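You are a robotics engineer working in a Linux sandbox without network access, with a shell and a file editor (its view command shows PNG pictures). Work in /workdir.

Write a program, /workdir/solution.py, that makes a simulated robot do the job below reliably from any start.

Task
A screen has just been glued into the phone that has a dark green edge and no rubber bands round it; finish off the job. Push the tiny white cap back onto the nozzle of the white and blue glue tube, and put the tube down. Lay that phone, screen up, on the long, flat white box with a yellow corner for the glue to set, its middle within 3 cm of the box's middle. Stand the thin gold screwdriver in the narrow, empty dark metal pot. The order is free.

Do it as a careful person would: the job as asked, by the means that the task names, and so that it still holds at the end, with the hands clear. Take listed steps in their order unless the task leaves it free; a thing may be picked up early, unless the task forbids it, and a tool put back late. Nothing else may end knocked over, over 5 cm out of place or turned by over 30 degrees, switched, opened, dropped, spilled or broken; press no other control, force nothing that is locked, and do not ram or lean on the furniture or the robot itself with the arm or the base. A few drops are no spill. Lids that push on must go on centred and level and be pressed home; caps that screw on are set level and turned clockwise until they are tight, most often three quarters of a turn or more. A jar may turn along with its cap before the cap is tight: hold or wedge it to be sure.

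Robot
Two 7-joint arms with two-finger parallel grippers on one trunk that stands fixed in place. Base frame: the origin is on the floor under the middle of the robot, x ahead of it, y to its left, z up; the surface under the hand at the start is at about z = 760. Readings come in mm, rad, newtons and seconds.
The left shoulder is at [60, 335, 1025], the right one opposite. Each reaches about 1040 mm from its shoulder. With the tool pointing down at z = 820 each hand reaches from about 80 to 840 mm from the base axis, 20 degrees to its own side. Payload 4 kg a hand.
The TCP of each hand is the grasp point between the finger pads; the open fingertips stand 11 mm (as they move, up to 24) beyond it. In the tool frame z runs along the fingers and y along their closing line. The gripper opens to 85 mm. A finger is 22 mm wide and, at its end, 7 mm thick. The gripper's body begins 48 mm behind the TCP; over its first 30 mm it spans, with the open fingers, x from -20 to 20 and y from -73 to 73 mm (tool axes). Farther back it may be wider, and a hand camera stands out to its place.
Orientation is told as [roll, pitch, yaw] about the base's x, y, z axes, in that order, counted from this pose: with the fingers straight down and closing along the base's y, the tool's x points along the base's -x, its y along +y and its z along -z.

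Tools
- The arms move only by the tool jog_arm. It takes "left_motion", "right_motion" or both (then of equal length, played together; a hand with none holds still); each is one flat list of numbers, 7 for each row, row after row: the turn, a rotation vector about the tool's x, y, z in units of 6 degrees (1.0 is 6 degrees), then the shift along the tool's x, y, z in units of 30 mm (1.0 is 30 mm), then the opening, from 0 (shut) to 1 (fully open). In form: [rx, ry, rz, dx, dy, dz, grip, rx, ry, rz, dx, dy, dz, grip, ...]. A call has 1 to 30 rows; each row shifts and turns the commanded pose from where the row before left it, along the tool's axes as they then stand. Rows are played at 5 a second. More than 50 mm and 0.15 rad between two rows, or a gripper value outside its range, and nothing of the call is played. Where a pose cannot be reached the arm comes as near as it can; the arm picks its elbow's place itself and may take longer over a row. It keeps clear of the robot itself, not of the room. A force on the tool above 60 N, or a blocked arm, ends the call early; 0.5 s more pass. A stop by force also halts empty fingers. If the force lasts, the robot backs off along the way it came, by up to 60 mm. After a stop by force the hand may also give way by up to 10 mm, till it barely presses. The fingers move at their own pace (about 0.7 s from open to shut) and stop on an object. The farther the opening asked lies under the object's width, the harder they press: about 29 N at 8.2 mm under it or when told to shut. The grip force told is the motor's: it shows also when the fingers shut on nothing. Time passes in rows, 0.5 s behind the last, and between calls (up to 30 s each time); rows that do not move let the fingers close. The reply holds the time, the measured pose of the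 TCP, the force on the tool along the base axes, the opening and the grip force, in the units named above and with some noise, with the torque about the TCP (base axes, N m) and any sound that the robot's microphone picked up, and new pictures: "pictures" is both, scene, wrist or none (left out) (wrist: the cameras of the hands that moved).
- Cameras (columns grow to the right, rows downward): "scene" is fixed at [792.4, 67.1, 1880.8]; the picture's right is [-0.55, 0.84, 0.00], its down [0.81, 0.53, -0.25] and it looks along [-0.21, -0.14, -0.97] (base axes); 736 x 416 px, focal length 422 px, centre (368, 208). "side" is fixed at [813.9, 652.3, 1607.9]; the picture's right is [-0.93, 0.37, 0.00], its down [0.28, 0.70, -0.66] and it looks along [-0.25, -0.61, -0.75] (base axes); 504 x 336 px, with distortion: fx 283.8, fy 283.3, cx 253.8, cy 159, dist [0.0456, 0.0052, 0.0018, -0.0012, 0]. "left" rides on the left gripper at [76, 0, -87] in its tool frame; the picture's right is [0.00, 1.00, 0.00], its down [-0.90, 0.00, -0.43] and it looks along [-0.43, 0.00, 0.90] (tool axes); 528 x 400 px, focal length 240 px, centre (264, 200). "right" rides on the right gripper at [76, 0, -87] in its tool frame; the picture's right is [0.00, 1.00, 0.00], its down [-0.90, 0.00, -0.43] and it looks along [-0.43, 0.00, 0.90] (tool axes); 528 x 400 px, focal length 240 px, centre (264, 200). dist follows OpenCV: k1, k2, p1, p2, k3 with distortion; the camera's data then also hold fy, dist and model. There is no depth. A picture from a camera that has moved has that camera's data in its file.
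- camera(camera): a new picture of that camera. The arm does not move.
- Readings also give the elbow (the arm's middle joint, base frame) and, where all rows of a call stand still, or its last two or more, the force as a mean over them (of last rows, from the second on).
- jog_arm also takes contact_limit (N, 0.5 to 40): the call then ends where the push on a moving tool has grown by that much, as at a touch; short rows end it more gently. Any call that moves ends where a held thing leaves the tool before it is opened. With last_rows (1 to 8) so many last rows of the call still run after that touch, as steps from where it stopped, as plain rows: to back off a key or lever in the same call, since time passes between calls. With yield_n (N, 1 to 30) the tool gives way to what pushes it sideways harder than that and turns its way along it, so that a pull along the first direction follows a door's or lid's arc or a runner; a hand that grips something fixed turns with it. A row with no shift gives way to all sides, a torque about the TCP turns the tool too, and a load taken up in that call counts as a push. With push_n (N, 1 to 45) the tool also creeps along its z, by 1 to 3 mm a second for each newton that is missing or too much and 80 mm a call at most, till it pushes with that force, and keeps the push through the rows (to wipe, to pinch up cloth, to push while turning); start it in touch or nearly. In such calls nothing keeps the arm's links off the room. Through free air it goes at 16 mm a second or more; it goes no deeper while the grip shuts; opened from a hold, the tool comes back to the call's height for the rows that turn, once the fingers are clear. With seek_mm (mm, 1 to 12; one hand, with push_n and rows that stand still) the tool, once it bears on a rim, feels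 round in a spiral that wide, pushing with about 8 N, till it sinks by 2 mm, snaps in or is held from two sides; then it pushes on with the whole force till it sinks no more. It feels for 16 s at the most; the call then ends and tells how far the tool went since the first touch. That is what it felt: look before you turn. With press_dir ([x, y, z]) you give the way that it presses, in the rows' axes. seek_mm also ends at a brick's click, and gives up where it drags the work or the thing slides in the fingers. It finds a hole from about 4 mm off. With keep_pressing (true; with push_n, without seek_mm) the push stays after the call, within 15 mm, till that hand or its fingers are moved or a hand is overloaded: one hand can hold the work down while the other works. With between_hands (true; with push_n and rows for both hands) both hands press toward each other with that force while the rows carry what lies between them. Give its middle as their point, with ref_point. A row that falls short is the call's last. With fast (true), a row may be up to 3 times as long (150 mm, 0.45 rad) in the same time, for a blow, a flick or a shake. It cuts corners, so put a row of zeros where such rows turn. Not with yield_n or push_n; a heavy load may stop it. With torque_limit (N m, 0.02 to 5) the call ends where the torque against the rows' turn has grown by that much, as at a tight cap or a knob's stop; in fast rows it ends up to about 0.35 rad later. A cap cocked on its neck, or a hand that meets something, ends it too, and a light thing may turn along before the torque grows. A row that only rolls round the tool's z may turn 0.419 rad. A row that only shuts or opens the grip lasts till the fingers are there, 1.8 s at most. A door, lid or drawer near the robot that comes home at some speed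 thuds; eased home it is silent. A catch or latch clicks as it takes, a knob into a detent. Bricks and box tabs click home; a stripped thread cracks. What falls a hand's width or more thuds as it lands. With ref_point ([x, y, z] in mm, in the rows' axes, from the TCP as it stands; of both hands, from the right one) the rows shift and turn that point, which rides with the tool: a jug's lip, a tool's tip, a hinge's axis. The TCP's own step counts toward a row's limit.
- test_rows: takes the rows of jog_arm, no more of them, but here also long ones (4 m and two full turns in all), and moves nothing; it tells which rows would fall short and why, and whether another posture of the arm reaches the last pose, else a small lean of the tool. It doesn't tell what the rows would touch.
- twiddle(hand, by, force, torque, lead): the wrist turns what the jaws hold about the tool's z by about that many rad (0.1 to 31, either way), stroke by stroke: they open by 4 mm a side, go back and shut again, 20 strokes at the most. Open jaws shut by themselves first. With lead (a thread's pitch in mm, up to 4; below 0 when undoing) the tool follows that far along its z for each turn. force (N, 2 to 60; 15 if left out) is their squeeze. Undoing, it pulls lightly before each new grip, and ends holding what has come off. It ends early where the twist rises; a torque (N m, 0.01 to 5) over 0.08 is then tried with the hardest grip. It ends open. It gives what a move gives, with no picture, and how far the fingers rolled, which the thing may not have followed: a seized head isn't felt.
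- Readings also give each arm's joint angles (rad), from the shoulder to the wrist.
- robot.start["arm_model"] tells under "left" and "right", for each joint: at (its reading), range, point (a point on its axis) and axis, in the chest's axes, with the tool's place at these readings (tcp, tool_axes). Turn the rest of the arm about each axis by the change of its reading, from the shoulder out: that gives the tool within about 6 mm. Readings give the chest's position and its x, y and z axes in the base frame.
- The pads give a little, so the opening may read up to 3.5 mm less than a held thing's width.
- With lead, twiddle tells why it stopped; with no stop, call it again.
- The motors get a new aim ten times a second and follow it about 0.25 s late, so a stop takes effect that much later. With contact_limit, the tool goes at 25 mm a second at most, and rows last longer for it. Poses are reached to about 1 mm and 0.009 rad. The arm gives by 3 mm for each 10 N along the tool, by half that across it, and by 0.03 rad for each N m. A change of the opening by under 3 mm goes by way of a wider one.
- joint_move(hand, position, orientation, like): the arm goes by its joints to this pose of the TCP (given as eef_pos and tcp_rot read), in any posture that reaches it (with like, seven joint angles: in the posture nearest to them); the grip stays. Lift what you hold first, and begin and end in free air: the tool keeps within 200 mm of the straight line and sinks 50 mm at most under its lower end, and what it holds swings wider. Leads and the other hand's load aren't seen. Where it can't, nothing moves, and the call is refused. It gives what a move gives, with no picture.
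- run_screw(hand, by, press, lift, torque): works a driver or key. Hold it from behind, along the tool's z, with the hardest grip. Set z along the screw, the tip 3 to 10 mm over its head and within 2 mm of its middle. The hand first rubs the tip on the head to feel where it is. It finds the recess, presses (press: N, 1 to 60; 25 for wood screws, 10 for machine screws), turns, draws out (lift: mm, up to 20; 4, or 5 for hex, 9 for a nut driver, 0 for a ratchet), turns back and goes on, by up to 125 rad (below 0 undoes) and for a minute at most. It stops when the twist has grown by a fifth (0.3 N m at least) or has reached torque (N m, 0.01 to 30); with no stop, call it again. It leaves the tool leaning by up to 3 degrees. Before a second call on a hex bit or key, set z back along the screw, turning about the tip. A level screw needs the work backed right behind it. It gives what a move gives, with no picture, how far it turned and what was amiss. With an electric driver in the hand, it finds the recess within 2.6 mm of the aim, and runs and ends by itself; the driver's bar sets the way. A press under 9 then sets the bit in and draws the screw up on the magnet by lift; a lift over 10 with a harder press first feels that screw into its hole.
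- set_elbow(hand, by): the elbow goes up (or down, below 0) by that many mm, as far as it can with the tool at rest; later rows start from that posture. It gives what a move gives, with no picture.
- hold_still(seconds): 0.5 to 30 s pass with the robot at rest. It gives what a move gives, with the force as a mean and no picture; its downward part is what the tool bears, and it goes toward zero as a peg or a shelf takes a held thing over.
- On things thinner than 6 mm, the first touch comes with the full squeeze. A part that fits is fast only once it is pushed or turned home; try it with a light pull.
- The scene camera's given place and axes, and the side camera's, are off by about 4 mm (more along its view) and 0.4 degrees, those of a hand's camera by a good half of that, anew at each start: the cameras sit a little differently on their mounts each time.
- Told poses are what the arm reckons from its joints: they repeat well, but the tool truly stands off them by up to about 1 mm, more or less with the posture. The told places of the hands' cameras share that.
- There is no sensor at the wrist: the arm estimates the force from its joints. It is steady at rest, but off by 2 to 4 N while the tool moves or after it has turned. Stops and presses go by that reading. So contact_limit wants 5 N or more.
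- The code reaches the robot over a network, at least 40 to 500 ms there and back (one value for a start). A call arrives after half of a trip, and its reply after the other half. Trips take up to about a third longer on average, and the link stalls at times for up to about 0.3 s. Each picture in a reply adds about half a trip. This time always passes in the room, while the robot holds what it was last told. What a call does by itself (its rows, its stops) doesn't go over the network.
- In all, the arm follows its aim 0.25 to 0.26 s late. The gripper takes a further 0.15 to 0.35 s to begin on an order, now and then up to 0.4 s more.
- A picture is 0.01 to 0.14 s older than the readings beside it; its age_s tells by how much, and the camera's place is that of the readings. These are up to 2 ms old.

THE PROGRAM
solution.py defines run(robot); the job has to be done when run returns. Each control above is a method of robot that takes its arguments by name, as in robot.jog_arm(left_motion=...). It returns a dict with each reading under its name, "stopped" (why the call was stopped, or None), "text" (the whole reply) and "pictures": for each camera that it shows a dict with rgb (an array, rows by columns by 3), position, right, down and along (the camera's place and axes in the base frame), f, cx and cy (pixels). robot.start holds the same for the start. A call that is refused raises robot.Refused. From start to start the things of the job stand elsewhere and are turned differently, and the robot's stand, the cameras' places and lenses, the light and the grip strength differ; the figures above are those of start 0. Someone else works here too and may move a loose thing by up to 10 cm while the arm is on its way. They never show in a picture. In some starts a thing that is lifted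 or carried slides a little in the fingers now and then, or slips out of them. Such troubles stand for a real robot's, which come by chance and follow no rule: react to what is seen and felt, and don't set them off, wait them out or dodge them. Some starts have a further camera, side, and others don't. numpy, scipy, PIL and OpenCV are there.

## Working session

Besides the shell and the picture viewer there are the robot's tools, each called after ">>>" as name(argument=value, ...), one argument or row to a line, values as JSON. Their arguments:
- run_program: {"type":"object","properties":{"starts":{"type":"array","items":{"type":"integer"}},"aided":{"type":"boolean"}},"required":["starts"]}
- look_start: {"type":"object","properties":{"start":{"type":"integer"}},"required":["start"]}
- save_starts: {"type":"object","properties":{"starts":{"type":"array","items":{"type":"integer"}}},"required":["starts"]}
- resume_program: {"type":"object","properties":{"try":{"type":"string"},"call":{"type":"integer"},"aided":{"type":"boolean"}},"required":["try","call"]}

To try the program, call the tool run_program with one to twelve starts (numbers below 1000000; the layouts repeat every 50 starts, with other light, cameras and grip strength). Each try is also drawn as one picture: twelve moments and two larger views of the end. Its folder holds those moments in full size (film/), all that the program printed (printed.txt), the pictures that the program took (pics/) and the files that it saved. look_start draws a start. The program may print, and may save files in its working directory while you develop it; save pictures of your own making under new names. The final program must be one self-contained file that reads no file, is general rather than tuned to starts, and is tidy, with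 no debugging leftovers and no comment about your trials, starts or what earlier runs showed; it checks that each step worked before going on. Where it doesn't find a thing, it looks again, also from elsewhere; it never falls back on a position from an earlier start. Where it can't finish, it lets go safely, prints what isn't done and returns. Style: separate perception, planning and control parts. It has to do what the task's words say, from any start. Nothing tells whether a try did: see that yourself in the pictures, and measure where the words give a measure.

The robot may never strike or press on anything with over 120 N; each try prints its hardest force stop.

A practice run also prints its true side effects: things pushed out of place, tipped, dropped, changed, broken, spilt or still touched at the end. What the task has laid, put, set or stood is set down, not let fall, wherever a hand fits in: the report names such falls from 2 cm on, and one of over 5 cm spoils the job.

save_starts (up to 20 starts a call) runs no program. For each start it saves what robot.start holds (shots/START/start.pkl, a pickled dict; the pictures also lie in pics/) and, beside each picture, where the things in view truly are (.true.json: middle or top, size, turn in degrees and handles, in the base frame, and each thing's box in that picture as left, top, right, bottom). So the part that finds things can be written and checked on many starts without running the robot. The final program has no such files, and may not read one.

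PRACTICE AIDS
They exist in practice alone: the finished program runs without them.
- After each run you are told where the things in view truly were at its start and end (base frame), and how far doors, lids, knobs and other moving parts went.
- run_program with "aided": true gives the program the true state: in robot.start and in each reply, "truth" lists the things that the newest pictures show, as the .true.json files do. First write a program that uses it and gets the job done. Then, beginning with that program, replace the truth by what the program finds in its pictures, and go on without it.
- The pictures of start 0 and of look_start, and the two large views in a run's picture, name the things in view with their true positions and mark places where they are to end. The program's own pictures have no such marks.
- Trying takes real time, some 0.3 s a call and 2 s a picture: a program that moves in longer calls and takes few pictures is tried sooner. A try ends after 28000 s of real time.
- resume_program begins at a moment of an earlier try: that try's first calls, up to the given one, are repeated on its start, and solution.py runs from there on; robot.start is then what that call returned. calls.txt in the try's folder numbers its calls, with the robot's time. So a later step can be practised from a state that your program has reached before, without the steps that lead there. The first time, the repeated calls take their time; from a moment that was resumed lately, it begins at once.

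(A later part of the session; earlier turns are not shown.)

```bash
cd /workdir && sed -n 480,960p solution.py
```

```text
            np.add.at(kernel, tuple((cells + half).T), 1 / len(cells))
            value, known = self.layer(cue, base + height)
            agreeing, seen = (cv2.filter2D(image, -1, kernel, borderType=cv2.BORDER_CONSTANT)
                              for image in (value if present else known - value, known))
            shares.append((agreeing + 0.02) / (seen + 0.04) if shares else agreeing / np.maximum(seen, least_seen))
        return np.prod(np.maximum(shares, 0), 0) ** (2 / len(shares))

    def candidates(self, name, yaws, bases, bias):
        """The places, apart from each other, where a thing's marks agree best, as (place, yaw, agreement)."""
        scores = np.max([[self.match(name, yaw, base) for yaw in yaws] for base in bases], 0)
        best = (scores.max(0) + bias) * (self.on_wood & (self.inset > (14 if name == "pot" else 6)))
        while True:
            row, column = np.unravel_index(best.argmax(), best.shape)
            yield self.places[row, column], yaws[scores[:, row, column].argmax()], best[row, column]
            best[np.linalg.norm(self.places - self.places[row, column], axis=2) < SIZES[name][0] / 4 + 12] = 0

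    def patches(self, spread):
        """The patches where the wood is covered in all views, as glare does not do, each with its box.

        A spread over 1 bridges small gaps.
        """
        wood, weights = self.readings("wood", 5)
        counted = weights > 0.2
        covered = ((ndimage.minimum_filter(wood, (1, spread, spread)) < 0.5) | ~counted).all(0) & counted.any(0)
        labels, count = ndimage.label(covered & ndimage.binary_erosion(self.on_wood, iterations=4))
        for label in range(1, count + 1):
            centre, extents, angle = cv2.minAreaRect(np.float32(self.places[labels == label]))
            height = 12 if min(extents) < 50 else 30
            yield labels == label, Thing("clutter", frame([*centre, BENCH_Z + height / 2], turn(Z, np.radians(angle))),
                                         (extents[0] + 5, extents[1] + 5, height))

    def larger_than(self, size):
        """The places that are covered by something clearly larger than this."""
        cells = [cells for cells, box in self.patches(3)
                 if max(box.size) > size[0] + 27 or min(box.size[:2]) > size[1] + 24]
        return ndimage.binary_dilation(np.any([*cells, np.zeros_like(self.on_wood)], 0))


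def settled(thing, support, margin):
    """A thing that rests on the bench, raised and tilted as far as it overlaps a support that is grown by a margin."""
    points = filled(*((2, 2) if thing.name == "cap" else thing.size[:2])) @ turn(Z, thing.yaw)[:2, :2].T
    over = support.distance(np.insert(points + thing.centre[:2], 2, support.centre[2], 1)) < margin
    if not over.any():
        return thing
    heights = over * (support.corners()[:, 2].max() - BENCH_Z)
    rise, *slope = optimize.linprog([1, 0, 0], -np.insert(points, 0, 1, 1), -heights, bounds=(None, None)).x
    tilt = axes_from([-slope[0], -slope[1], 1], X)
    return thing.at(frame(thing.centre + Z * rise, tilt @ thing.pose[:3, :3]))


def refined(thing, views):
    """The thing, slid and turned a little so that its outline fits the views, and how well it then does."""
    along, across, swing = LEEWAYS[thing.name]
    ahead = heading(thing.yaw)
    ways = twists([ahead * along, np.cross(Z, ahead) * across], [Z * swing] if swing and not thing.upright else [])
    pose, quality = fit_outline(SHAPES[thing.name], thing.pose, views, ways)
    return thing.at(pose), quality


def partly_hidden(thing, views):
    """The refined thing, which may lie well off along its length since one of its ends was not seen."""
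    fits = [refined(thing.at(shifted(thing.pose, thing.axis * by)), views) for by in (0, -20, 20)]
    return max(fits, key=lambda fit: fit[1])[0]


def resting_fits(flat, support, views):
    """Yields the refined thing as it would lie on the bench, and as it would lie on or against a support."""
    fit = refined(flat, views)
    if not (support and settled(fit[0], support, -2.5).raised):
        yield fit
    if support and (raised := settled(flat, support, 5)).raised:
        for margin in (2, 0.5):
            raised = refined(raised, views)[0]
            raised = settled(flat.resting(raised.centre, raised.yaw), support, margin)
        yield refined(raised, views)


def postures(name, place, yaw):
    """The ways in which a thing may rest on the bench where its marks were found."""
    if name == "cap":
        return [Thing.standing(name, place)] + [Thing.lying(name, place, k * np.pi / 4) for k in range(8)]
    reversed_too = [Thing.lying(name, place - 10 * heading(yaw)[:2], yaw + np.pi)] if name == "tube" else []
    return [Thing.lying(name, place, yaw)] + reversed_too


def phone_beyond(views, far_edge):
    """The phone if its middle lies on the dark glass beyond the wood, where only its green edge shows; else None."""
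    chart = Chart(views, (far_edge - 200, -500), (far_edge + 220, 560))
    yaws = np.radians(np.arange(0, 180, 2.5))
    scores = np.array([chart.match("phone's edge", yaw, 0) for yaw in yaws])
    best, *cell = np.unravel_index(scores.argmax(), scores.shape)
    phone = Thing.lying("phone", chart.places[tuple(cell)], yaws[best])
    return phone if scores.max() > 0.25 and phone.centre[0] > far_edge - 6 else None


def cue_at(views, cue, points, benefit=0.0):
    """The mean of a cue over those of the points that are in sight, in which nearer views count for more.

    As a benefit of the doubt, so many further points may be taken to show it.
    """
    total, seen = benefit, benefit + 1e-6
    for view in views:
        pixels = view.project(points)[None]
        nearness = (150 / np.linalg.norm(points - view.position, axis=1)) ** 3
        weights = sample(view.open, pixels, cv2.BORDER_CONSTANT) * nearness
        total, seen = total + (weights * sample(view.cues[cue], pixels)).sum(), seen + weights.sum()
    return total / seen


def cap_is_on(tube, views, expected):
    """Whether the nozzle ends in something pale that is wider than its needle."""
    def pale(aside):
        return cue_at(views, "pale", apply(tube.pose, np.insert(area(range(55, 62), (-aside, aside)), 2, 0, 1)))

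    return pale(3.5) - pale(11) > (0.36 if expected else 0.46)


def lies_face_down(tube, views):
    """Whether the tube shows its back, where the blue lettering is too short to run along its body."""
    def blue(stations):
        return cue_at(views, "blue", apply(tube.pose, np.insert(area(stations, range(9)), 2, 7, 1)))

    middle, ends = blue(range(-13, 3)), blue([*range(-30, -20), *range(11, 25)])
    return middle > 0.04 and ends < 0.17 * middle


def driver_is_in(pot, views):
    """Whether a handle, as warm in colour as gold or wood, leans out of the pot in some direction."""
    foot = pot.centre - Z * pot.size[2] / 2
    handles = [foot + Z * POT_FLOOR + np.outer(range(76, 98), unit(Z + heading(yaw) * slope)) - heading(yaw) * back
               for yaw in np.radians(range(0, 360, 15))
               for slope, back in ((0.05, 0), (0.15, 0), (0.25, 6), (0.33, 12))]
    return max(cue_at(views, "gold", handle) + cue_at(views, "wood", handle) for handle in handles) > 0.4


class Eyes:
    """Finds the things in pictures and keeps the Bench up to date with what a survey shows."""

    # The yaws, in degrees, at which each thing is looked for.
    YAWS = {"box": range(0, 180, 5), "phone": range(0, 180, 5), "tube": range(0, 360, 8), "pot": [0],
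            "driver": range(0, 360, 4), "cap": [0]}
    # The least agreement of its marks, and the least quality of its outline, at which a thing counts as seen.
    LEAST = {"box": (0.45, 0.2), "phone": (0.45, 0.2), "tube": (0.45, 0.2), "pot": (0.45, 0.15),
             "driver": (0.48, 0.1), "cap": (0.65, 0.17)}
    # What each thing may have come to lie on.
    SUPPORTS = {"phone": "box", "tube": "phone", "driver": "phone", "cap": "phone"}

    def __init__(self, bench):
        self.bench = bench
        self.mount_errors = {}
        self.misses = []

    def view(self, side, picture, tool, gap=FULL_GAP):
        return View(picture, tool, gap, self.mount_errors[side])

    def find_near_edge(self, views):
        chart = Chart(views, (350, -300), (1100, 300))
        wood, known = chart.layer("wood", 0)
        profile = (2 * wood - known).sum(1) / np.maximum(known.sum(1), 50)
        band = np.ones(15)
        template = np.concatenate([-band, band, np.full(int(Bench.DEPTH / 2) - 2 * len(band), 0.2), band, -band])
        self.bench.near_edge = chart.places[np.correlate(profile, template).argmax() + len(band), 0, 0] - 1

    def search(self, name, chart, support):
        """The thing where it fits best, or None. The place where it was last seen has the benefit of a doubt."""
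        best, most, before = None, 0.0, self.bench.things.get(name)
        bases = [0, support.size[2]] if support and name == "phone" else [0]
        aside = -np.interp(np.abs(chart.places[..., 1]), [350, 550, 620], [0, 0.12, 0.6])
        candidates = chart.candidates(name, np.radians(self.YAWS[name]), bases, aside)
        for place, yaw, agreement in itertools.islice(candidates, 6 if name == "cap" else 3):
            for flat in postures(name, place, yaw) if agreement > self.LEAST[name][0] else ():
                for thing, quality in resting_fits(flat, support, chart.views):
                    familiar = before and np.linalg.norm(place - before.centre[:2]) < 12
                    score = agreement ** 3 * quality * (0.6 if self.was_missed(thing) else 1.5 if familiar else 1)
                    if quality > self.LEAST[name][1] and score > most:
                        best, most = thing, score
        return best

    def chart(self, views, things, support=None):
        """The chart of the bench with these things masked, and only the rim of the one that is a support."""
        known, edge = [thing for thing in things.values() if thing is not support], self.bench.near_edge
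        if self.bench.capped and "tube" in things:
            known.append(Thing("cap", cap_seat(things["tube"].pose), SIZES["cap"]))
        return Chart([view.without(known, [support] if support else []) for view in views],
                     (edge - 50, -670), (edge + Bench.DEPTH + 50, 670), edge)

    def find(self, name, views, things):
        """A thing, beside or on those that have been found before it, or None."""
        support, far_edge = things.get(self.SUPPORTS.get(name)), self.bench.near_edge + Bench.DEPTH
        chart = self.chart(views, things, support)
        if name in ("driver", "cap"):
            chart.on_wood &= ~self.chart(views, things).larger_than(SIZES[name])
        thing = self.search(name, chart, support)
        if name == "phone" and not (thing and (thing.raised or thing.centre[0] < far_edge - 15)):
            return phone_beyond(chart.views, far_edge) or thing
        return thing

    def survey(self, shots):
        """Finds everything anew. The shots of each side are pictures, with the poses of the wide open hand."""
        for side in shots.keys() - self.mount_errors.keys():
            self.mount_errors[side] = mount_error(shots[side])
        views = [self.view(side, *shot) for side in shots for shot in shots[side]]
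        self.find_near_edge(views)
        bench, things = self.bench, {}
        for name in self.YAWS:
            if {"cap": bench.capped, "driver": bench.potted}.get(name) or not (thing := self.find(name, views, things)):
                continue
            if name == "phone" and "box" in things and things["box"].distance(thing.points()).min() < 15:
                things["box"] = partly_hidden(things["box"], [view.without([thing]) for view in views])
                thing = self.find(name, views, things) or thing
            if name == "tube":
                bench.capped = cap_is_on(thing, views, bench.capped)
                bench.tube_face_down = lies_face_down(thing, views)
            things[name] = thing
        bench.things = things
        bench.clutter = [box for _, box in self.chart(views, things).patches(1)
                         if max(box.size) > 28 and min(box.size) > 10]

    def was_missed(self, thing):
        """Whether a close look has once failed to find the thing at this place."""
        return any(miss.name == thing.name and np.linalg.norm(miss.centre - thing.centre) < 15 for miss in self.misses)

    def is_gone(self, thing):
        """Whether to believe a close look that does not show the thing.

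        A survey that has found it there again after such a doubt has the last word.
        """
        first_doubt = not self.was_missed(thing)
        self.misses.append(thing)
        return first_doubt

    def find_again(self, thing, view):
        """The thing as it now lies if a close look shows it about where it was, else None.

        Against the dark glass, the phone does not show well enough to tell.
        """
        if thing.name == "phone" and not self.bench.is_on_wood(thing):
            return thing
        reach, middle = thing.size[0] / 2, thing.centre[:2]
        chart = Chart([view], middle - 2 * reach - 20, middle + 2 * reach + 20, self.bench.near_edge)
        away = np.linalg.norm(chart.places - middle, axis=2)
        base = thing.centre[2] - thing.resting(middle, 0).centre[2]
        bias = np.where(away < reach, -0.002 * away - 0.12 * (away > 12), -1)
        place, _, agreement = next(chart.candidates(thing.name, thing.yaw + np.radians([0, -4, 4]), [base], bias))
        if np.linalg.norm(place - middle) > 12 or agreement < self.LEAST[thing.name][0]:
            return None if self.is_gone(thing) else thing
        guesses = {1.15: [thing, thing.at(shifted(thing.pose, [*place - middle, 0]))]}
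        if thing.name == "cap":
            guesses[1.0] = [other.at(shifted(other.pose, Z * base)) for other in postures("cap", place, 0)]
        fits = [(quality * trust, found) for trust in guesses
                for found, quality in (refined(guess, [view]) for guess in guesses[trust])]
        quality, found = max(fits, key=lambda fit: fit[0])
        return found

    def is_still_there(self, thing, view):
        """Whether the pot or the box, of which little is in sight, shows where it was."""
        cue, _, height, points = MARKS[thing.name][1]
        points = np.insert(points, 2, height - thing.size[2] / 2, 1)
        if thing.name == "pot":
            points = np.vstack([points + Z * up for up in (0, 12, 24, 32)])
        return cue_at([view], cue, apply(thing.pose, points), benefit=4) > 0.55 or not self.is_gone(thing)


def find_held(thing, tool, views):
    """A held thing as it now sits in the fingers, which keep it centred while it may slide and turn between them."""
    x, y, z = tool[:3, :3].T
    pivot = frame(apply(tool, [0, 0, 15]), thing.pose[:3, :3])
    offset = np.linalg.inv(pivot) @ thing.pose
    if thing.name == "cap":
        # A cone is squeezed out along its axis.
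        ways = twists([8 * thing.axis, 2 * y], [0.05 * y])
    else:
        ways = twists([5 * x, 5 * z, 2 * y], [0.1 * y] + [0.08 * z] * (thing.name == "tube"))
    pose, quality = fit_outline([apply(offset, part) for part in SHAPES[thing.name]], pivot, views, ways)
    if quality < (0.16 if thing.name == "cap" else 0.11):
        return thing
    return thing.at(shifted(pose, y * (y @ (pivot - pose)[:3, 3])) @ offset)


def sight_nozzle(tube, view):
    """The tube, shifted across the line of sight to where the camera of the hand with the cap shows its nozzle."""
    across = axes_from(tube.front - view.position, view.axes[0])[:, :2].T
    parts = [*SHAPES["tube"], lathe((50.9, 4.5), (51, 4.5))]
    pose, quality = fit_outline(parts, tube.pose, [view], twists(5 * across), hidden_by=None)
    return tube.at(pose) if quality > 0.15 else tube


@dataclass
class Bench:
    """What is known of the bench: the x of its near edge, the job's things and other things."""
    near_edge: float = 0.0
    things: dict = field(default_factory=dict)
    clutter: list = field(default_factory=list)
    capped: bool = False
    potted: bool = False
    tube_face_down: bool = False
    DEPTH = 272.0

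    def __getitem__(self, name):
        if name not in self.things:
            raise Trouble(f"the {name} was not found")
        return self.things[name]

    @property
    def missing(self):
        stowed = {"cap": self.capped, "driver": self.potted}
        return [name for name in SIZES if name not in self.things and not stowed.get(name)]

    def distance(self, points, ignore=()):
        others = [thing for name, thing in self.things.items() if name not in ignore] + self.clutter
        if self.potted and "pot" in self.things:
            others.append(Thing("handle", shifted(self["pot"].pose, Z * 53), (48, 48, 36)))
        return min([np.inf] + [thing.distance(points).min() for thing in others])

    def is_on_wood(self, thing):
        """Whether a thing's middle lies well short of the glass behind the bench's wooden top."""
        return thing.centre[0] < self.near_edge + self.DEPTH - 20

    def has_room(self, thing, space, margin=28.0):
        """Whether a thing would lie this far from all others and, with a margin, that far within the bench."""
        points = thing.points()
        depth = points[:, 0] - self.near_edge
        inside = depth.min() > 22 and (not margin or depth.max() < self.DEPTH - margin)
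        return inside and self.distance(points, [thing.name]) > space


# ======================================================================================================
# Planning
# ======================================================================================================

class Kinematics:
    """Forward and inverse kinematics of one arm, for many poses at once."""

    REST = np.array([0.0, 0.8, 0.0, 1.1, 0.0, 1.2, 0.0])
    LEAST_BEND = 0.33

    def __init__(self, model, chest):
        self.at = np.array(model["at"])
        self.limits = np.array(model["range"])
        self.limits[3, 0] = self.LEAST_BEND - 0.1
        self.points = apply(chest, model["point"])
        self.axes = unit(np.array(model["axis"]) @ chest[:3, :3].T)
        tool_axes = np.array(model["tool_axes"])
        self.tool = chest @ frame(model["tcp"], axes_from(tool_axes[2], tool_axes[0]))
        self.shoulder = self.points[1]

    def forward(self, joints):
        """Tool poses, and the points and axes of the joints, for rows of joint angles."""
        moved = np.tile(np.eye(4), (len(joints), 1, 1))
        points, axes = [], []
        for point, axis, angles in zip(self.points, self.axes, (joints - self.at).T):
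            points.append(moved[:, :3, :3] @ point + moved[:, :3, 3])
            axes.append(moved[:, :3, :3] @ axis)
            step = np.tile(np.eye(4), (len(joints), 1, 1))
            step[:, :3, :3] = Rotation.from_rotvec(np.outer(angles, axis)).as_matrix()
            step[:, :3, 3] = point - step[:, :3, :3] @ point
            moved = moved @ step
        return moved @ self.tool, np.stack(points, 1), np.stack(axes, 1)

    def solve(self, targets):
        """Joint angles with the elbow up, and how far they stay from their limits (below 0: out of reach)."""
        targets = np.asarray(targets).reshape(-1, 4, 4)
        joints = np.tile(self.REST, (len(targets), 1))
        for _ in range(30):
            tool, points, axes = self.forward(joints)
            error = np.hstack([(targets[:, :3, 3] - tool[:, :3, 3]) / 300,
                               turn_vector(targets[:, :3, :3] @ tool[:, :3, :3].transpose(0, 2, 1))])
            jacobian = np.concatenate([np.cross(axes, tool[:, None, :3, 3] - points) / 300, axes], 2)
            normal = jacobian @ jacobian.transpose(0, 2, 1) + np.diag([1e-4, 1e-4, 1, 1e-4, 1e-4, 1e-4, 1e-4])
            pull = (jacobian @ error[:, :, None])[:, :, 0]
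            pull[:, 2] -= joints[:, 2]
            step = np.linalg.solve(normal, pull[:, :, None])[:, :, 0]
            step /= np.maximum(1, np.abs(step[:, :6]).max(1, keepdims=True) / 0.4)
            joints += step
            joints[:, :6] = np.clip(joints[:, :6], *self.limits[:6].T)
            joints[:, 6] = wrap(joints[:, 6])
        margin = np.minimum(joints - self.limits[:, 0], self.limits[:, 1] - joints).min(1) - 0.1
        margin[np.linalg.norm(error, axis=1) > 0.004] = -1
        return joints, margin

    def turns_between(self, start, end):
        """How far the tool turns about the vertical, and about its own z, as the joints go straight to their end."""
        tool = self.forward(np.linspace(start, end, 25))[0][:, :3, :3]
        steps = turn_vector(tool[1:] @ tool[:-1].transpose(0, 2, 1))
        return steps[:, 2].sum(), (steps * tool[1:, :, 2]).sum()


def spun_path(start, end, hint):
    """Poses along a straight line, turning about the vertical in the sense that is nearest to the hint."""
    _, _, qz, qw = Rotation.from_matrix(end[:3, :3] @ start[:3, :3].T).as_quat()
    yaw = hint + wrap(2 * np.arctan2(qz, qw) - hint)
    lean = turn_vector(turn(Z, -yaw) @ end[:3, :3] @ start[:3, :3].T)
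    way = end[:3, 3] - start[:3, 3]
    count = 1 + int(max(np.linalg.norm(way) / 30, np.hypot(yaw, np.linalg.norm(lean)) / 0.13))
    return [frame(start[:3, 3] + way * s, turn(Z, yaw * s) @ Rotation.from_rotvec(lean * s).as_matrix() @ start[:3, :3])
            for s in np.linspace(0, 1, count + 1)]


def rolled_path(start, end, hint):
    """Poses along a straight line, turning about the tool's z in the sense that is nearest to the hint."""
    _, _, qz, qw = Rotation.from_matrix(start[:3, :3].T @ end[:3, :3]).as_quat()
    roll = hint + wrap(2 * np.arctan2(qz, qw) - hint)
    unrolled = end @ frame([0, 0, 0], turn(Z, -roll))
    distance, swing = pose_gap(start, unrolled)
    count = 1 + int(max(distance / 30, np.hypot(roll, swing) / 0.13))
    return [between(start, unrolled, s) @ frame([0, 0, 0], turn(Z, roll * s)) for s in np.linspace(0, 1, count + 1)]


def timed(path, step):
    """The path as runs of up to 30 rows, each of which speeds up and slows down gently, and tilts the tool little."""
    gaps = np.array([pose_gap(a, b) for a, b in zip(path, path[1:])])
    progress = np.concatenate([[0], np.cumsum(np.maximum(gaps[:, 0] / step, gaps[:, 1] / 0.13) + 1e-6)])
    turning = Slerp(progress, Rotation.from_matrix(np.array(path)[:, :3, :3]))
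    tilt = np.linalg.norm(np.diff(np.array(path)[:, :3, 2], axis=0), axis=1).sum()
    bounds = np.linspace(0, progress[-1], 2 + int(max(progress[-1] / 25, tilt / 0.75)))
    runs = []
    for first, last in zip(bounds, bounds[1:]):
        count = int(np.ceil(last - first + min(3, 2 * np.sqrt(last - first))))
        speeds = np.minimum(np.minimum(np.arange(count), np.arange(count)[::-1]) + 1, 4)
        stations = np.minimum(first + (last - first) * np.cumsum([*speeds, 0]) / speeds.sum(), last)
        places = np.column_stack([np.interp(stations, progress, row) for row in np.array(path)[:, :3, 3].T])
        runs.append([frame(*pose) for pose in zip(places, turning(stations).as_matrix())])
    return runs


@functools.lru_cache(maxsize=64)
def hand_points(gap):
    """Points that fill the finger pads, and points that fill the rest of the hand."""
    clouds = []
    for part in hand_parts(gap):
        for axis in range(3):
            near, far = part.take(0, axis), part.take(1, axis)
            count = 2 + int(np.linalg.norm(far - near, axis=-1).max() / (6 if len(clouds) < 2 else 16))
            part = np.linspace(near, far, count, axis=axis)
        clouds.append(part.reshape(-1, 3))
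    return np.vstack(clouds[:2]), np.vstack(clouds[2:])


def hand_boxes(tool, gap):
    """A hand as obstacles for the other one."""
    bounds = [(part.min((0, 1, 2)), part.max((0, 1, 2))) for part in hand_parts(gap)]
    return [Thing("hand", tool @ frame((low + high) / 2), tuple(high - low)) for low, high in bounds]


def leaning(yaw, lean):
    """The tool pointing down and leaning towards this heading, with its camera on that side."""
    return axes_from(heading(yaw) * np.sin(lean) - Z * np.cos(lean), heading(yaw))


def pinch_pose(spot, yaw, lean, width, lowest):
    """The tool pose whose pads hold the spot squarely, with the fingertips ending at the height lowest."""
    rotation, slope = leaning(yaw, lean), max(abs(lean), 1e-3)
    depth = spot[2] - lowest
    towards = np.sign(lean) if lean else 1.0
    middle = (min(22 * np.cos(slope), depth / np.tan(slope)) - depth * np.tan(slope)) / 2
    corner = spot - heading(yaw) * towards * middle - Z * depth
    return frame(corner - rotation @ [-11 * towards, 0, finger_reach(width)], rotation)


@dataclass
class Grip:
    """How a kind of thing is held: its width there, the range of gaps that mean it is held, the opening to come
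    with, the fingertips' height over its support, and the opening that is asked while it is carried."""
    width: float
    least: float
    most: float
    opening: float
    floor: float
    squeeze: float = 0.0


# Thin things are taken with the fingertips aimed this far up, so that they surely rest on the bench.
TOUCH_DOWN = -2.3
# The cap is carried lightly: a hard squeeze would shoot such a cone far away if it slipped.
GRIPS = {"tube": Grip(35, 15, 45, 56, -0.3), "cap": Grip(10.5, 9.7, 14, 24, 1.0, squeeze=8.7),
         "driver": Grip(7, 2.5, 12, 26, TOUCH_DOWN), "phone": Grip(74, 60, 79, 85, -0.3)}
HOVER = 60.0
# How far before its seat the cap is held for a last look.
STANDOFF = 50.0
```

```bash
cd /workdir && sed -n 960,1420p solution.py
```

```text
@dataclass
class Grasp:
    side: str
    tool: np.ndarray
    thing: Thing
    cost: float

    def tool_for(self, thing_pose):
        return thing_pose @ np.linalg.inv(self.thing.pose) @ self.tool

    def load(self, thing, tool):
        """The thing in the tool frame after the fingers, really standing at tool, have centred and squared it."""
        pose = np.linalg.inv(self.tool) @ self.thing.pose
        pose[[0, 2], 3] = apply(np.linalg.inv(tool), thing.centre)[[0, 2]]
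        return thing.at(pose)


@dataclass
class Push:
    side: str
    start: np.ndarray
    way: np.ndarray
    outcome: Thing


class Planner:
    """Chooses grasps, places and paths that the arms reach and that keep clear of what is on the bench."""

    REACH = 715.0
    HAND_LENGTH = 309.5
    SIDE_LIMIT = 650.0

    def __init__(self, kinematics, bench):
        self.kinematics, self.bench = kinematics, bench

    def among(self, obstacles):
        """The planner for the same bench with these further things around."""
        return Planner(self.kinematics, replace(self.bench, clutter=self.bench.clutter + obstacles))

    def without(self, name):
        """The planner for the same bench once this thing has been taken away."""
        things = {key: thing for key, thing in self.bench.things.items() if key != name}
        return Planner(self.kinematics, replace(self.bench, things=things))

    def clearance(self, tool, gap, ignore=(), load=None, side_limit=SIDE_LIMIT):
        """The least distance from the hand, and from points that it carries, to the things around."""
        pads, body = (apply(tool, cloud) for cloud in hand_points(gap))
        points = np.vstack([pads, body] + ([] if load is None else [apply(tool, load)]))
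        if np.abs(points[:, 1]).max() > side_limit:
            return -np.inf
        return min(self.bench.distance(points, ignore), 2 * (body[:, 2].min() - BENCH_Z - TOUCH_DOWN))

    def costs(self, side, tools, gap, ignore=(), rise=HOVER, least=5.0):
        """What each tool pose costs, coming down on it from this much higher; infinite where it can't be taken."""
        tools = np.array(tools)
        raised = tools.copy()
        raised[:, 2, 3] += rise
        joints, margin = self.kinematics[side].solve(np.concatenate([tools, raised]))
        margin = np.minimum(margin, 2.75 - np.abs(joints[:, 6])).reshape(2, -1).min(0)
        crossing = -OUTWARD[side] * np.stack([tools[:, 1, 3], tools[:, 1, 3] - self.HAND_LENGTH * tools[:, 1, 2]])
        costs = np.full(len(tools), np.inf)
        for k in np.flatnonzero((margin > 0) & (crossing[0] < 290) & (crossing[1] < 270)):
            room = min(self.clearance(shifted(tools[k], Z * up), gap, ignore) for up in (0, 30))
            if room > least:
                costs[k] = 2 * max(0, 0.3 - margin[k]) + max(0, 20 - room) / 12 + max(0, crossing[:, k].max()) / 500
        return costs

    def within_reach(self, side, tool):
        """The pose, drawn level towards the shoulder as far as is needed to reach it."""
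        arm = tool[:3, 3] - tool[:3, 2] * self.HAND_LENGTH - self.kinematics[side].shoulder
        excess = np.linalg.norm(arm[:2]) - np.sqrt(max(self.REACH ** 2 - arm[2] ** 2, 0))
        return shifted(tool, -unit(arm * [1, 1, 0]) * max(excess, 0))

    def overhead(self, side, tool):
        """The pose, raised well over everything on the bench."""
        return self.within_reach(side, shifted(tool, Z * max(0, BENCH_Z + 230 - tool[2, 3])))

    def viewpoint(self, thing):
        """The side and the tool pose for a close look at a small thing from above, or None."""
        choices = list(itertools.product(np.radians([0, 40, -40, 80, -80]), np.radians([25.5, 40]), (175, 225)))
        tools = []
        for yaw, lean, distance in choices:
            rotation = leaning(yaw, lean)
            tools.append(frame(thing.centre - rotation @ (CAMERA_MOUNT + CAMERA_AXIS * distance), rotation))
        for side in reversed(SIDES):
            costs = self.costs(side, tools, FULL_GAP, rise=20, least=20) + np.abs(choices) @ [0.3, 1, 0.02]
            if costs.min() < np.inf:
                return side, tools[costs.argmin()]
        return None

    @staticmethod
    def parking(side):
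        return frame([440, OUTWARD[side] * 430, BENCH_Z + 240], leaning(0, 0.2))

    def route(self, side, start, joints, end, gap, load=None, ignore=(), squeeze_by=True):
        """A clear path between two poses that keeps the wrist within its range, or None.

        What is carried stays as level as it is, unless that swings it out over the floor or overbends the wrist.
        """
        def awkwardness(line):
            poses = np.array([self.within_reach(side, pose) for pose in line])
            overhang = max(0, self.bench.near_edge + 10 - poses[:, 0, 3].min())
            return overhang + 10 * np.sum(kinematics.solve(poses)[1] < -0.05)

        kinematics = self.kinematics[side]
        yaw, roll = kinematics.turns_between(joints, kinematics.solve(end)[0][0])
        lines = [spun_path(start, end, yaw)]
        if load is not None and (excess := awkwardness(lines[0]) - 10) > 0:
            rolled = rolled_path(start, end, roll)
            if awkwardness(rolled) < excess:
                lines.insert(0, rolled)
        paths = (self.raised_clear(side, line, gap, load, ignore, cramped)
                 for cramped in ((False, True) if squeeze_by else (False,)) for line in lines)
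        return next(filter(None, paths), None)

    def raised_clear(self, side, line, gap, load, ignore, cramped):
        """The poses of a line, raised just as far as it takes to clear everything, or None.

        The path rises and sinks straight at its ends or, if they are cramped, gains height and room as it goes.
        """
        def room(pose):
            return self.clearance(pose, gap, ignore, load, self.SIDE_LIMIT + 30)

        start, end = line[0], line[-1]
        far = pose_gap(start, end)[0] > 60 or pose_gap(start, end)[1] > 0.3
        floor = BENCH_Z + (25 if load is not None or not far else 115)
        cloud = np.vstack([*hand_points(gap)] + ([] if load is None else [load]))
        lows = np.array([apply(pose, cloud)[:, 2].min() for pose in line])
        end_rooms = np.array([room(start), room(end)])
        needs, highest = np.full(len(line), 25.0 if far else min(15, end_rooms.min() - 1)), np.inf
        if cramped:
            from_ends = np.array([[pose_gap(pose, other)[0] for other in (start, end)] for pose in line])
            needs = np.minimum(needs, (np.maximum(end_rooms - 4, 5) + from_ends / 8).min(1))
            highest = np.maximum(from_ends.min(1) - 40, BENCH_Z + 25 - lows)
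        for lift in range(0, 161, 20):
            rises = np.maximum(np.minimum(floor + lift - lows, highest), 0)
            path = [self.within_reach(side, shifted(pose, Z * rise)) for pose, rise in zip(line, rises)]
            if all(room(pose) > need for pose, need in zip(path, needs)):
                return path + [end]
        return None

    def grasps(self, thing, sides, along, yaws, leans, liked_lean):
        """The grasps of a thing at a spot along its length, best first. Leans are in degrees."""
        grip, flat = GRIPS[thing.name], thing.resting(thing.centre, thing.yaw)
        floor = TOUCH_DOWN if thing.name == "cap" and not thing.upright else grip.floor
        choices = list(itertools.product(yaws, leans))
        tools = [thing.pose @ np.linalg.inv(flat.pose)
                 @ pinch_pose(flat.centre + flat.axis * along, yaw, np.radians(lean), grip.width, BENCH_Z + floor)
                 for yaw, lean in choices]
        # The fingertips may come right down on what a raised thing lies on.
        probes = [shifted(tool, Z * (4.5 - floor) * thing.raised) for tool in tools]
        costs = {side: self.costs(side, probes, grip.opening, [thing.name], least=3) for side in sides}
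        found = [Grasp(side, tool, thing, cost + abs(lean - liked_lean) / 60) for side in sides
                 for tool, (_, lean), cost in zip(tools, choices, costs[side]) if cost < np.inf]
        return sorted(found, key=lambda grasp: grasp.cost)

    def middle_grasps(self, thing):
        """Any grasp across a thing, as near to its middle as there is room for."""
        yaws = thing.yaw + np.radians(range(0, 360, 45 if thing.upright else 180))
        spots = {"tube": (10, 25, -8), "driver": (-12, 6, -36), "phone": (0, 22, -22, 40, -40), "cap": (0,)}
        for along in spots[thing.name]:
            grasps = self.grasps(thing, SIDES, along, yaws, range(-15, 51, 5), 0)
            if grasps:
                return grasps
        return []

    def tube_grasp(self, tube):
        """A grasp for the left hand that leaves the nozzle free and in its camera's view, or None."""
        return next(iter(self.grasps(tube, ["left"], -5, [tube.yaw + np.pi], range(0, 41, 5), 0)), None)

    def capping(self, cap, tube_grasp):
        """A grasp for the right hand that leaves the cap's mouth free, and the meeting that follows it, or None."""
        if cap.upright:
            choices = [(0, np.radians(range(0, 360, 15)), leans) for leans in ((0, 5, 10), (15, 20, 25, 30))]
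        else:
            choices = [(-4.5, [cap.yaw + off], (0, 5, -5)) for off in (0, np.pi)]
        for along, yaws, leans in choices:
            grasps = self.without("tube").grasps(cap, ["right"], along, yaws, leans, 0)
            if grasps and (meeting := self.meeting(tube_grasp, grasps[0])):
                return grasps[0], *meeting
        return None

    def driver_grasps(self, driver):
        """Grasps at the handle's end, with the tip in the camera's view."""
        return self.grasps(driver, SIDES, -36, [driver.yaw], range(20, 51, 5), 30)

    def placement(self, grasp, targets, ignore=(), rise=HOVER):
        """The best of the (thing's pose, cost) targets for this grasp, as (cost, thing's pose)."""
        tools = [grasp.tool_for(pose) for pose, _ in targets]
        costs = self.costs(grasp.side, tools, GRIPS[grasp.thing.name].opening, [grasp.thing.name, *ignore], rise)
        costs += [cost for _, cost in targets]
        return costs.min(), targets[costs.argmin()][0]

    def transfer(self, grasps, place):
        """The grasp that is best both for picking and for the placement that place(grasp) finds, or None."""
        totals = [grasp.cost + place(grasp)[0] for grasp in grasps]
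        return grasps[int(np.argmin(totals))] if totals and min(totals) < np.inf else None

    def into_pot(self, grasp):
        pot = self.bench["pot"]
        targets = [(Thing.standing("driver", pot.centre, yaw, BENCH_Z + POT_FLOOR).pose, 0.0)
                   for yaw in np.radians(range(0, 360, 12))]
        return self.placement(grasp, targets, ["pot"], rise=95)

    def onto_box(self, grasp):
        box = self.bench["box"]
        targets = [(Thing.lying("phone", box.centre, box.yaw + off, BENCH_Z + box.size[2]).pose,
                    1.5 * abs(wrap(off, np.pi))) for off in np.radians(range(0, 360, 6))]
        return self.placement(grasp, targets, ["box"], rise=45)

    def driver_grasp(self, driver):
        return self.transfer(self.driver_grasps(driver), self.into_pot)

    def phone_grasp(self, phone):
        return self.transfer(self.middle_grasps(phone), self.onto_box) if self.bench.is_on_wood(phone) else None

    def meeting(self, tube_grasp, cap_grasp):
        """Where the cap is pushed onto the tube, as the poses of the two when joined, or None.

        It is as low, as far from the bench's edges and as near to where the cap is taken as can be.
        """
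        strains, tubes, caps = stances(tube_grasp, cap_grasp)
        (cap_x, cap_y, _), edge = cap_grasp.thing.centre, self.bench.near_edge
        places = sorted(((abs(depth - Bench.DEPTH / 2) + abs(y - cap_y) / 3 + height) / 120,
                         edge + depth, y, BENCH_Z + height)
                        for depth in (65, 100, 135, 170) for y in range(-200, 241, 55) for height in (50, 85, 130)
                        if np.hypot(edge + depth - cap_x, y - cap_y) > 90)
        best, least = None, np.inf
        for remoteness, *mouth in places:
            move = frame(mouth)
            costs = strains + remoteness
            for side, grasp, poses, back in (("left", tube_grasp, tubes, 0), ("right", cap_grasp, caps, 0),
                                             ("right", cap_grasp, caps, STANDOFF)):
                if (hopeful := costs < least - 0.2).any():
                    tools = grasp.tool_for(move @ poses[hopeful] @ frame([-back, 0, 0]))
                    gap = GRIPS[grasp.thing.name].opening
                    costs[hopeful] += self.costs(side, tools, gap, ["tube", "cap"], rise=20, least=15)
            for k in np.argsort(costs)[:20]:
                if costs[k] < least - 0.2 and self.can_meet(tube_grasp, move @ tubes[k], cap_grasp, move @ caps[k]):
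                    best, least = (move @ tubes[k], move @ caps[k]), costs[k]
        return best

    def can_meet(self, tube_grasp, tube_pose, cap_grasp, cap_pose):
        """Whether the left hand can wait with the tube while the right one takes the cap and brings it, staying low."""
        tube, lifted = tube_grasp.thing.at(tube_pose), shifted(cap_grasp.tool, Z * 35)
        if min(self.bench.distance(tube.points(), ["tube", "cap"]), tube.corners()[:, 2].min() - BENCH_Z) < 12:
            return False
        gap, waiting = GRIPS["cap"].opening, [tube, *hand_boxes(tube_grasp.tool_for(tube_pose), GRIPS["tube"].width)]
        coming = np.vstack([apply(shifted(lifted, Z * up), np.vstack(hand_points(gap))) for up in (-35, 40, 120)])
        if Bench(clutter=waiting).distance(coming) < 35:
            return False
        end = cap_grasp.tool_for(cap_pose @ frame([-STANDOFF, 0, 0]))
        joints = self.kinematics["right"].solve(lifted)[0][0]
        load = apply(np.linalg.inv(cap_grasp.tool), cap_grasp.thing.points())
        path = self.among(waiting).route("right", lifted, joints, end, gap, load, ["tube", "cap"], squeeze_by=False)
        return path is not None and max(pose[2, 3] for pose in path) < max(lifted[2, 3], end[2, 3]) + 45

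    @staticmethod
    def cap_tool(tube, cap_grasp, back, offset):
        """The tool pose that holds the cap's mouth in line with the nozzle, this far before its seat.

        The offset runs across the nozzle, along the finger pads.
        """
        cap = cap_grasp.thing
        rotation = axes_from(-tube.axis, cap.pose[:3, 1]) @ axes_from(X, Y).T
        tool = cap_grasp.tool_for(frame(tube.front + tube.axis * (cap.size[0] / 2 + back), rotation))
        return shifted(tool, np.cross(tube.axis, tool[:3, 1]) * offset)

    def free_places(self, thing, yaws, near):
        """The thing as it would rest on free places of the bench, those near this point first."""
        spots = [(self.bench.near_edge + depth, y) for depth in range(70, 221, 30) for y in range(-420, 421, 30)]
        spots.sort(key=lambda spot: np.linalg.norm(spot - near[:2]))
        places = (thing.resting(spot, yaw) for spot, yaw in itertools.product(spots, yaws))
        return (place for place in places if self.bench.has_room(place, 22))

    def relocation(self, thing, suits):
        """A grasp and a free place on the bench from which the thing can be taken as suits(thing) demands."""
        grasps = self.middle_grasps(thing)
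        near = 0.7 * np.array([self.bench.near_edge + 110, 0, BENCH_Z]) + 0.3 * thing.centre
        yaws = np.radians([0] if thing.upright else [45, 0, 90, 135, 180, 225, 270, 315])
        for goal in itertools.islice(self.free_places(thing, yaws, near), 200 if grasps else 0):
            if suits(goal):
                grasp = self.transfer(grasps, lambda grasp: self.placement(grasp, [(goal.pose, 0.0)]))
                if grasp:
                    return grasp, goal
        return None

    def unblocking(self, thing):
        """The relocation of a neighbour that keeps the hands from this thing, or None."""
        for name in sorted(GRIPS.keys() & self.bench.things.keys() - {thing.name}):
            neighbour = self.bench[name]
            if neighbour.distance(thing.points()).min() < 70:
                freed = self.without(name)
                if freed.middle_grasps(thing) or freed.push(thing, freed.middle_grasps):
                    relocation = self.relocation(neighbour, lambda goal: thing.distance(goal.points()).min() > 110)
                    if relocation:
                        return relocation
        return None

    def near_home(self, grasp, home):
        """The best placement of a thing on, or just beside, the place where it used to rest."""
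        targets = []
        for dx, dy, off in itertools.product((0, -18, 18), (0, -18, 18), (0, -0.2, 0.2)):
            place = home.resting(home.centre + [dx, dy, 0], home.yaw + off)
            if self.bench.distance(place.points(), [home.name]) > 8:
                targets.append((place.pose, np.hypot(dx, dy) / 30 + 2 * abs(off)))
        return self.placement(grasp, targets) if targets else (np.inf, None)

    def homeward_grasp(self, thing, home):
        return self.transfer(self.middle_grasps(thing), lambda grasp: self.near_home(grasp, home))

    def turnover(self, tube, home):
        """How the tube is passed from hand to hand so that it can be laid at home on its other face, or None.

        Returns the giving hand's grasp, the tube's pose between the hands, and the taking hand's grasp.
        """
        for sides, spots in itertools.product((SIDES, SIDES[::-1]), ((-15, 24), (24, -15))):
            gives, takes = (self.grasps(thing, [side], spot, [thing.yaw + np.pi], range(0, 41, 5), 15)[:3]
                            for thing, side, spot in zip((tube, home), sides, spots))
            for give, take in itertools.product(gives, takes):
                if can_share(give, take) and (pose := self.passing(give, take)) is not None:
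                    return give, pose, take
        return None

    def passing(self, give, take):
        """The easiest pose, nozzle up and low over the bench, in which the tube can change hands, or None."""
        planner, gap = self.without("tube"), GRIPS["tube"].opening
        for height in (75, 105, 140):
            choices = list(itertools.product((70, 105, 140), range(-220, 221, 55), (0, -0.5, 0.5), (0, 0.45, 0.9)))
            poses = np.array([frame([self.bench.near_edge + depth, y, BENCH_Z + height],
                                    turn(Z, yaw) @ axes_from(Y * OUTWARD[give.side], turn(Y, -tilt) @ Z))
                              for depth, y, yaw, tilt in choices])
            costs = np.abs(np.subtract(choices, [120, give.thing.centre[1], 0, 0.45])) @ [0.01, 0.002, 1, 0.5]
            costs[[planner.bench.distance(give.thing.at(pose).points()) < 20 for pose in poses]] = np.inf
            for side, tools in ((give.side, give.tool_for(poses)), (take.side, take.tool_for(turned_over(poses)))):
                for back in (0, HOVER):
                    if (hopeful := costs < np.inf).any():
                        costs[hopeful] += planner.costs(side, [drawn_back(tool, back) for tool in tools[hopeful]],
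                                                        gap, rise=20, least=20)
            if costs.min() < np.inf:
                return poses[costs.argmin()]
        return None

    def anywhere(self, grasp, origin):
        """A pose in which a held thing can be put down: where it came from, or else on a free place nearby."""
        cost, pose = self.near_home(grasp, origin)
        places = self.free_places(origin, origin.yaw + np.radians([0, 45, -45, 90, -90]), grasp.thing.centre)
        while cost == np.inf:
            targets = [(place.pose, k / 20) for k, place in enumerate(itertools.islice(places, 20))]
            if not targets:
                return origin.pose
            cost, pose = self.placement(grasp, targets)
        return pose

    def push(self, thing, suits):
        """A push with shut fingers after which a lying thing suits, or else at least lies nearer or more freely."""
        def room(stage):
            return self.bench.distance(stage.points(), [thing.name])

        def merit(stage):
            freedom = np.interp(room(stage), [-30, 30, 80], [-30, 30, 45])
            return freedom - max(stage.centre[0] - self.bench.near_edge - 130, 0)

        fallback, most, space = None, merit(thing) + 3, min(6, room(thing) - 1.5)
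        for touches in pushing_spots(thing):
            for distance, (touch, way) in itertools.product((25, 40, 55, 70, 90, 110), touches):
                sweep = slide(thing, touch, way * distance)
                if not all(self.bench.has_room(stage, space, margin=0) for stage in sweep):
                    continue
                done = suits(sweep[-1]) and suits(sweep[-2])
                if (done or merit(sweep[-1]) > most) and (push := self.push_from(touch, way, distance, sweep[-1])):
                    if done:
                        return push
                    fallback, most = push, merit(sweep[-1])
        return fallback

    def push_from(self, touch, across, distance, outcome):
        yaw, run_up = np.arctan2(-across[1], -across[0]), 12.0
        choices = list(itertools.product(np.radians([0, 15, -15, 30, -30]), np.radians(range(0, 51, 5))))
        tools = []
        for off, lean in choices:
            rotation = leaning(yaw + off, lean)
            corner = touch - across * (run_up + 6 * np.tan(lean) + 7 * abs(np.sin(off)))
            tools.append(frame([*corner[:2], BENCH_Z + 2] - rotation @ [-11, 0, finger_reach(0)], rotation))
        way = across * (distance + run_up)
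        best, least = None, np.inf
        for side in SIDES:
            costs = (self.costs(side, tools, 0, [outcome.name]) + [abs(off) + lean for off, lean in choices]
                     + self.costs(side, [shifted(tool, way) for tool in tools], 0, [outcome.name]))
            if costs.min() < least:
                best, least = Push(side, tools[costs.argmin()], way, outcome), costs.min()
        return best


def strain(side, tools):
    """How awkward tool poses are: tilted, pointing back or outward, the camera not looking down past the fingers."""
    camera_side, along = tools[..., :3, 0], tools[..., :3, 2]
    sight = tools[..., :3, :3] @ unit(Z * 18 - CAMERA_MOUNT)
    return (0.4 * np.arccos(-along[..., 2].clip(-1, 1)) ** 2 + 1.5 * np.maximum(-along[..., 0], 0) - 0.3 * along[..., 0]
            + np.maximum(OUTWARD[side] * along[..., 1], 0) + 1 + sight[..., 2] + 0.2 * (1 - camera_side[..., 0]))


def stances(tube_grasp, cap_grasp):
    """The easiest ways to hold the tube and the cap joined at the origin with the hands apart.

    Returns their strains, the tube's poses and the cap's poses.
    """
    spins = np.array([frame([0, 0, 0], turn(X, angle)) for angle in np.radians(range(0, 360, 15))])
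    tube = frame([-SIZES["tube"][0] / 2, 0, 0])
    left = spatial.cKDTree(apply(tube_grasp.tool_for(tube), np.vstack(hand_points(GRIPS["tube"].width))))
    right = np.vstack(hand_points(GRIPS["cap"].opening))
    seats = np.array([seat for seat in cap_seat(tube) @ spins
                      if left.query(apply(cap_grasp.tool_for(seat), right))[0].min() > 12]).reshape(-1, 4, 4)
    turns = np.concatenate([frame([0, 0, 0], turn(Z, yaw) @ turn(Y, -rise)) @ spins
                            for yaw in np.radians(range(0, 360, 30)) for rise in np.radians([0, 15, 30, 45])])
    tubes, caps = np.repeat(turns @ tube, len(seats), 0), (turns[:, None] @ seats).reshape(-1, 4, 4)
    strains = strain("left", tube_grasp.tool_for(tubes)) + strain("right", cap_grasp.tool_for(caps))
    easiest = np.argsort(strains)[:240:2]
    return strains[easiest], tubes[easiest], caps[easiest]


def can_share(give, take):
    """Whether two hands, open or shut, stay apart when they hold the tube from opposite faces."""
    cloud = np.vstack([*hand_points(GRIPS["tube"].width), *hand_points(GRIPS["tube"].opening)])
    giver = spatial.cKDTree(apply(give.tool_for(np.eye(4)), cloud))
    return giver.query(apply(take.tool_for(turned_over(np.eye(4))), cloud))[0].min() > 10


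def pushing_spots(thing):
    """Where a thing can be touched and which way it is pushed from there: on its far side, its near side, its ends."""
    along = heading(thing.yaw) * thing.size[0] / 2
    across = heading(thing.yaw + np.pi / 2) * thing.size[1] / 2
    across *= -np.sign(across[0])
    for side in (1, -1):
        yield [(thing.centre + along * share - across * side, unit(across) * side)
               for share in (0.7, -0.7, 0.4, -0.4, 0)]
    if thing.name == "phone":
        yield [(thing.centre - along * end - across * share, unit(along * end + across * share * slant))
               for end in (1, -1) for share, slant in [*itertools.product((0.55, -0.55), (1, 1.7)), (0, 0)]]


def slide(thing, touch, way):
    """The stages that a flat thing passes when one point of it is pushed along the bench."""
    steps = int(np.linalg.norm(way) / 8) + 1
    gyration = (0.38 * np.hypot(*thing.size[:2])) ** 2
    grabbed = apply(np.linalg.inv(thing.pose), touch)
    stages = [thing]
    for _ in range(steps):
        now = stages[-1]
        lever = now.pose[:3, :3] @ grabbed
        sideways = np.array([-lever[1], lever[0]])
        shift = np.linalg.solve(np.eye(2) + np.outer(sideways, sideways) / gyration, way[:2] / steps)
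        stages.append(Thing.lying(thing.name, now.centre[:2] + shift, now.yaw + sideways @ shift / gyration))
    return stages


# ======================================================================================================
# Control
# ======================================================================================================
```

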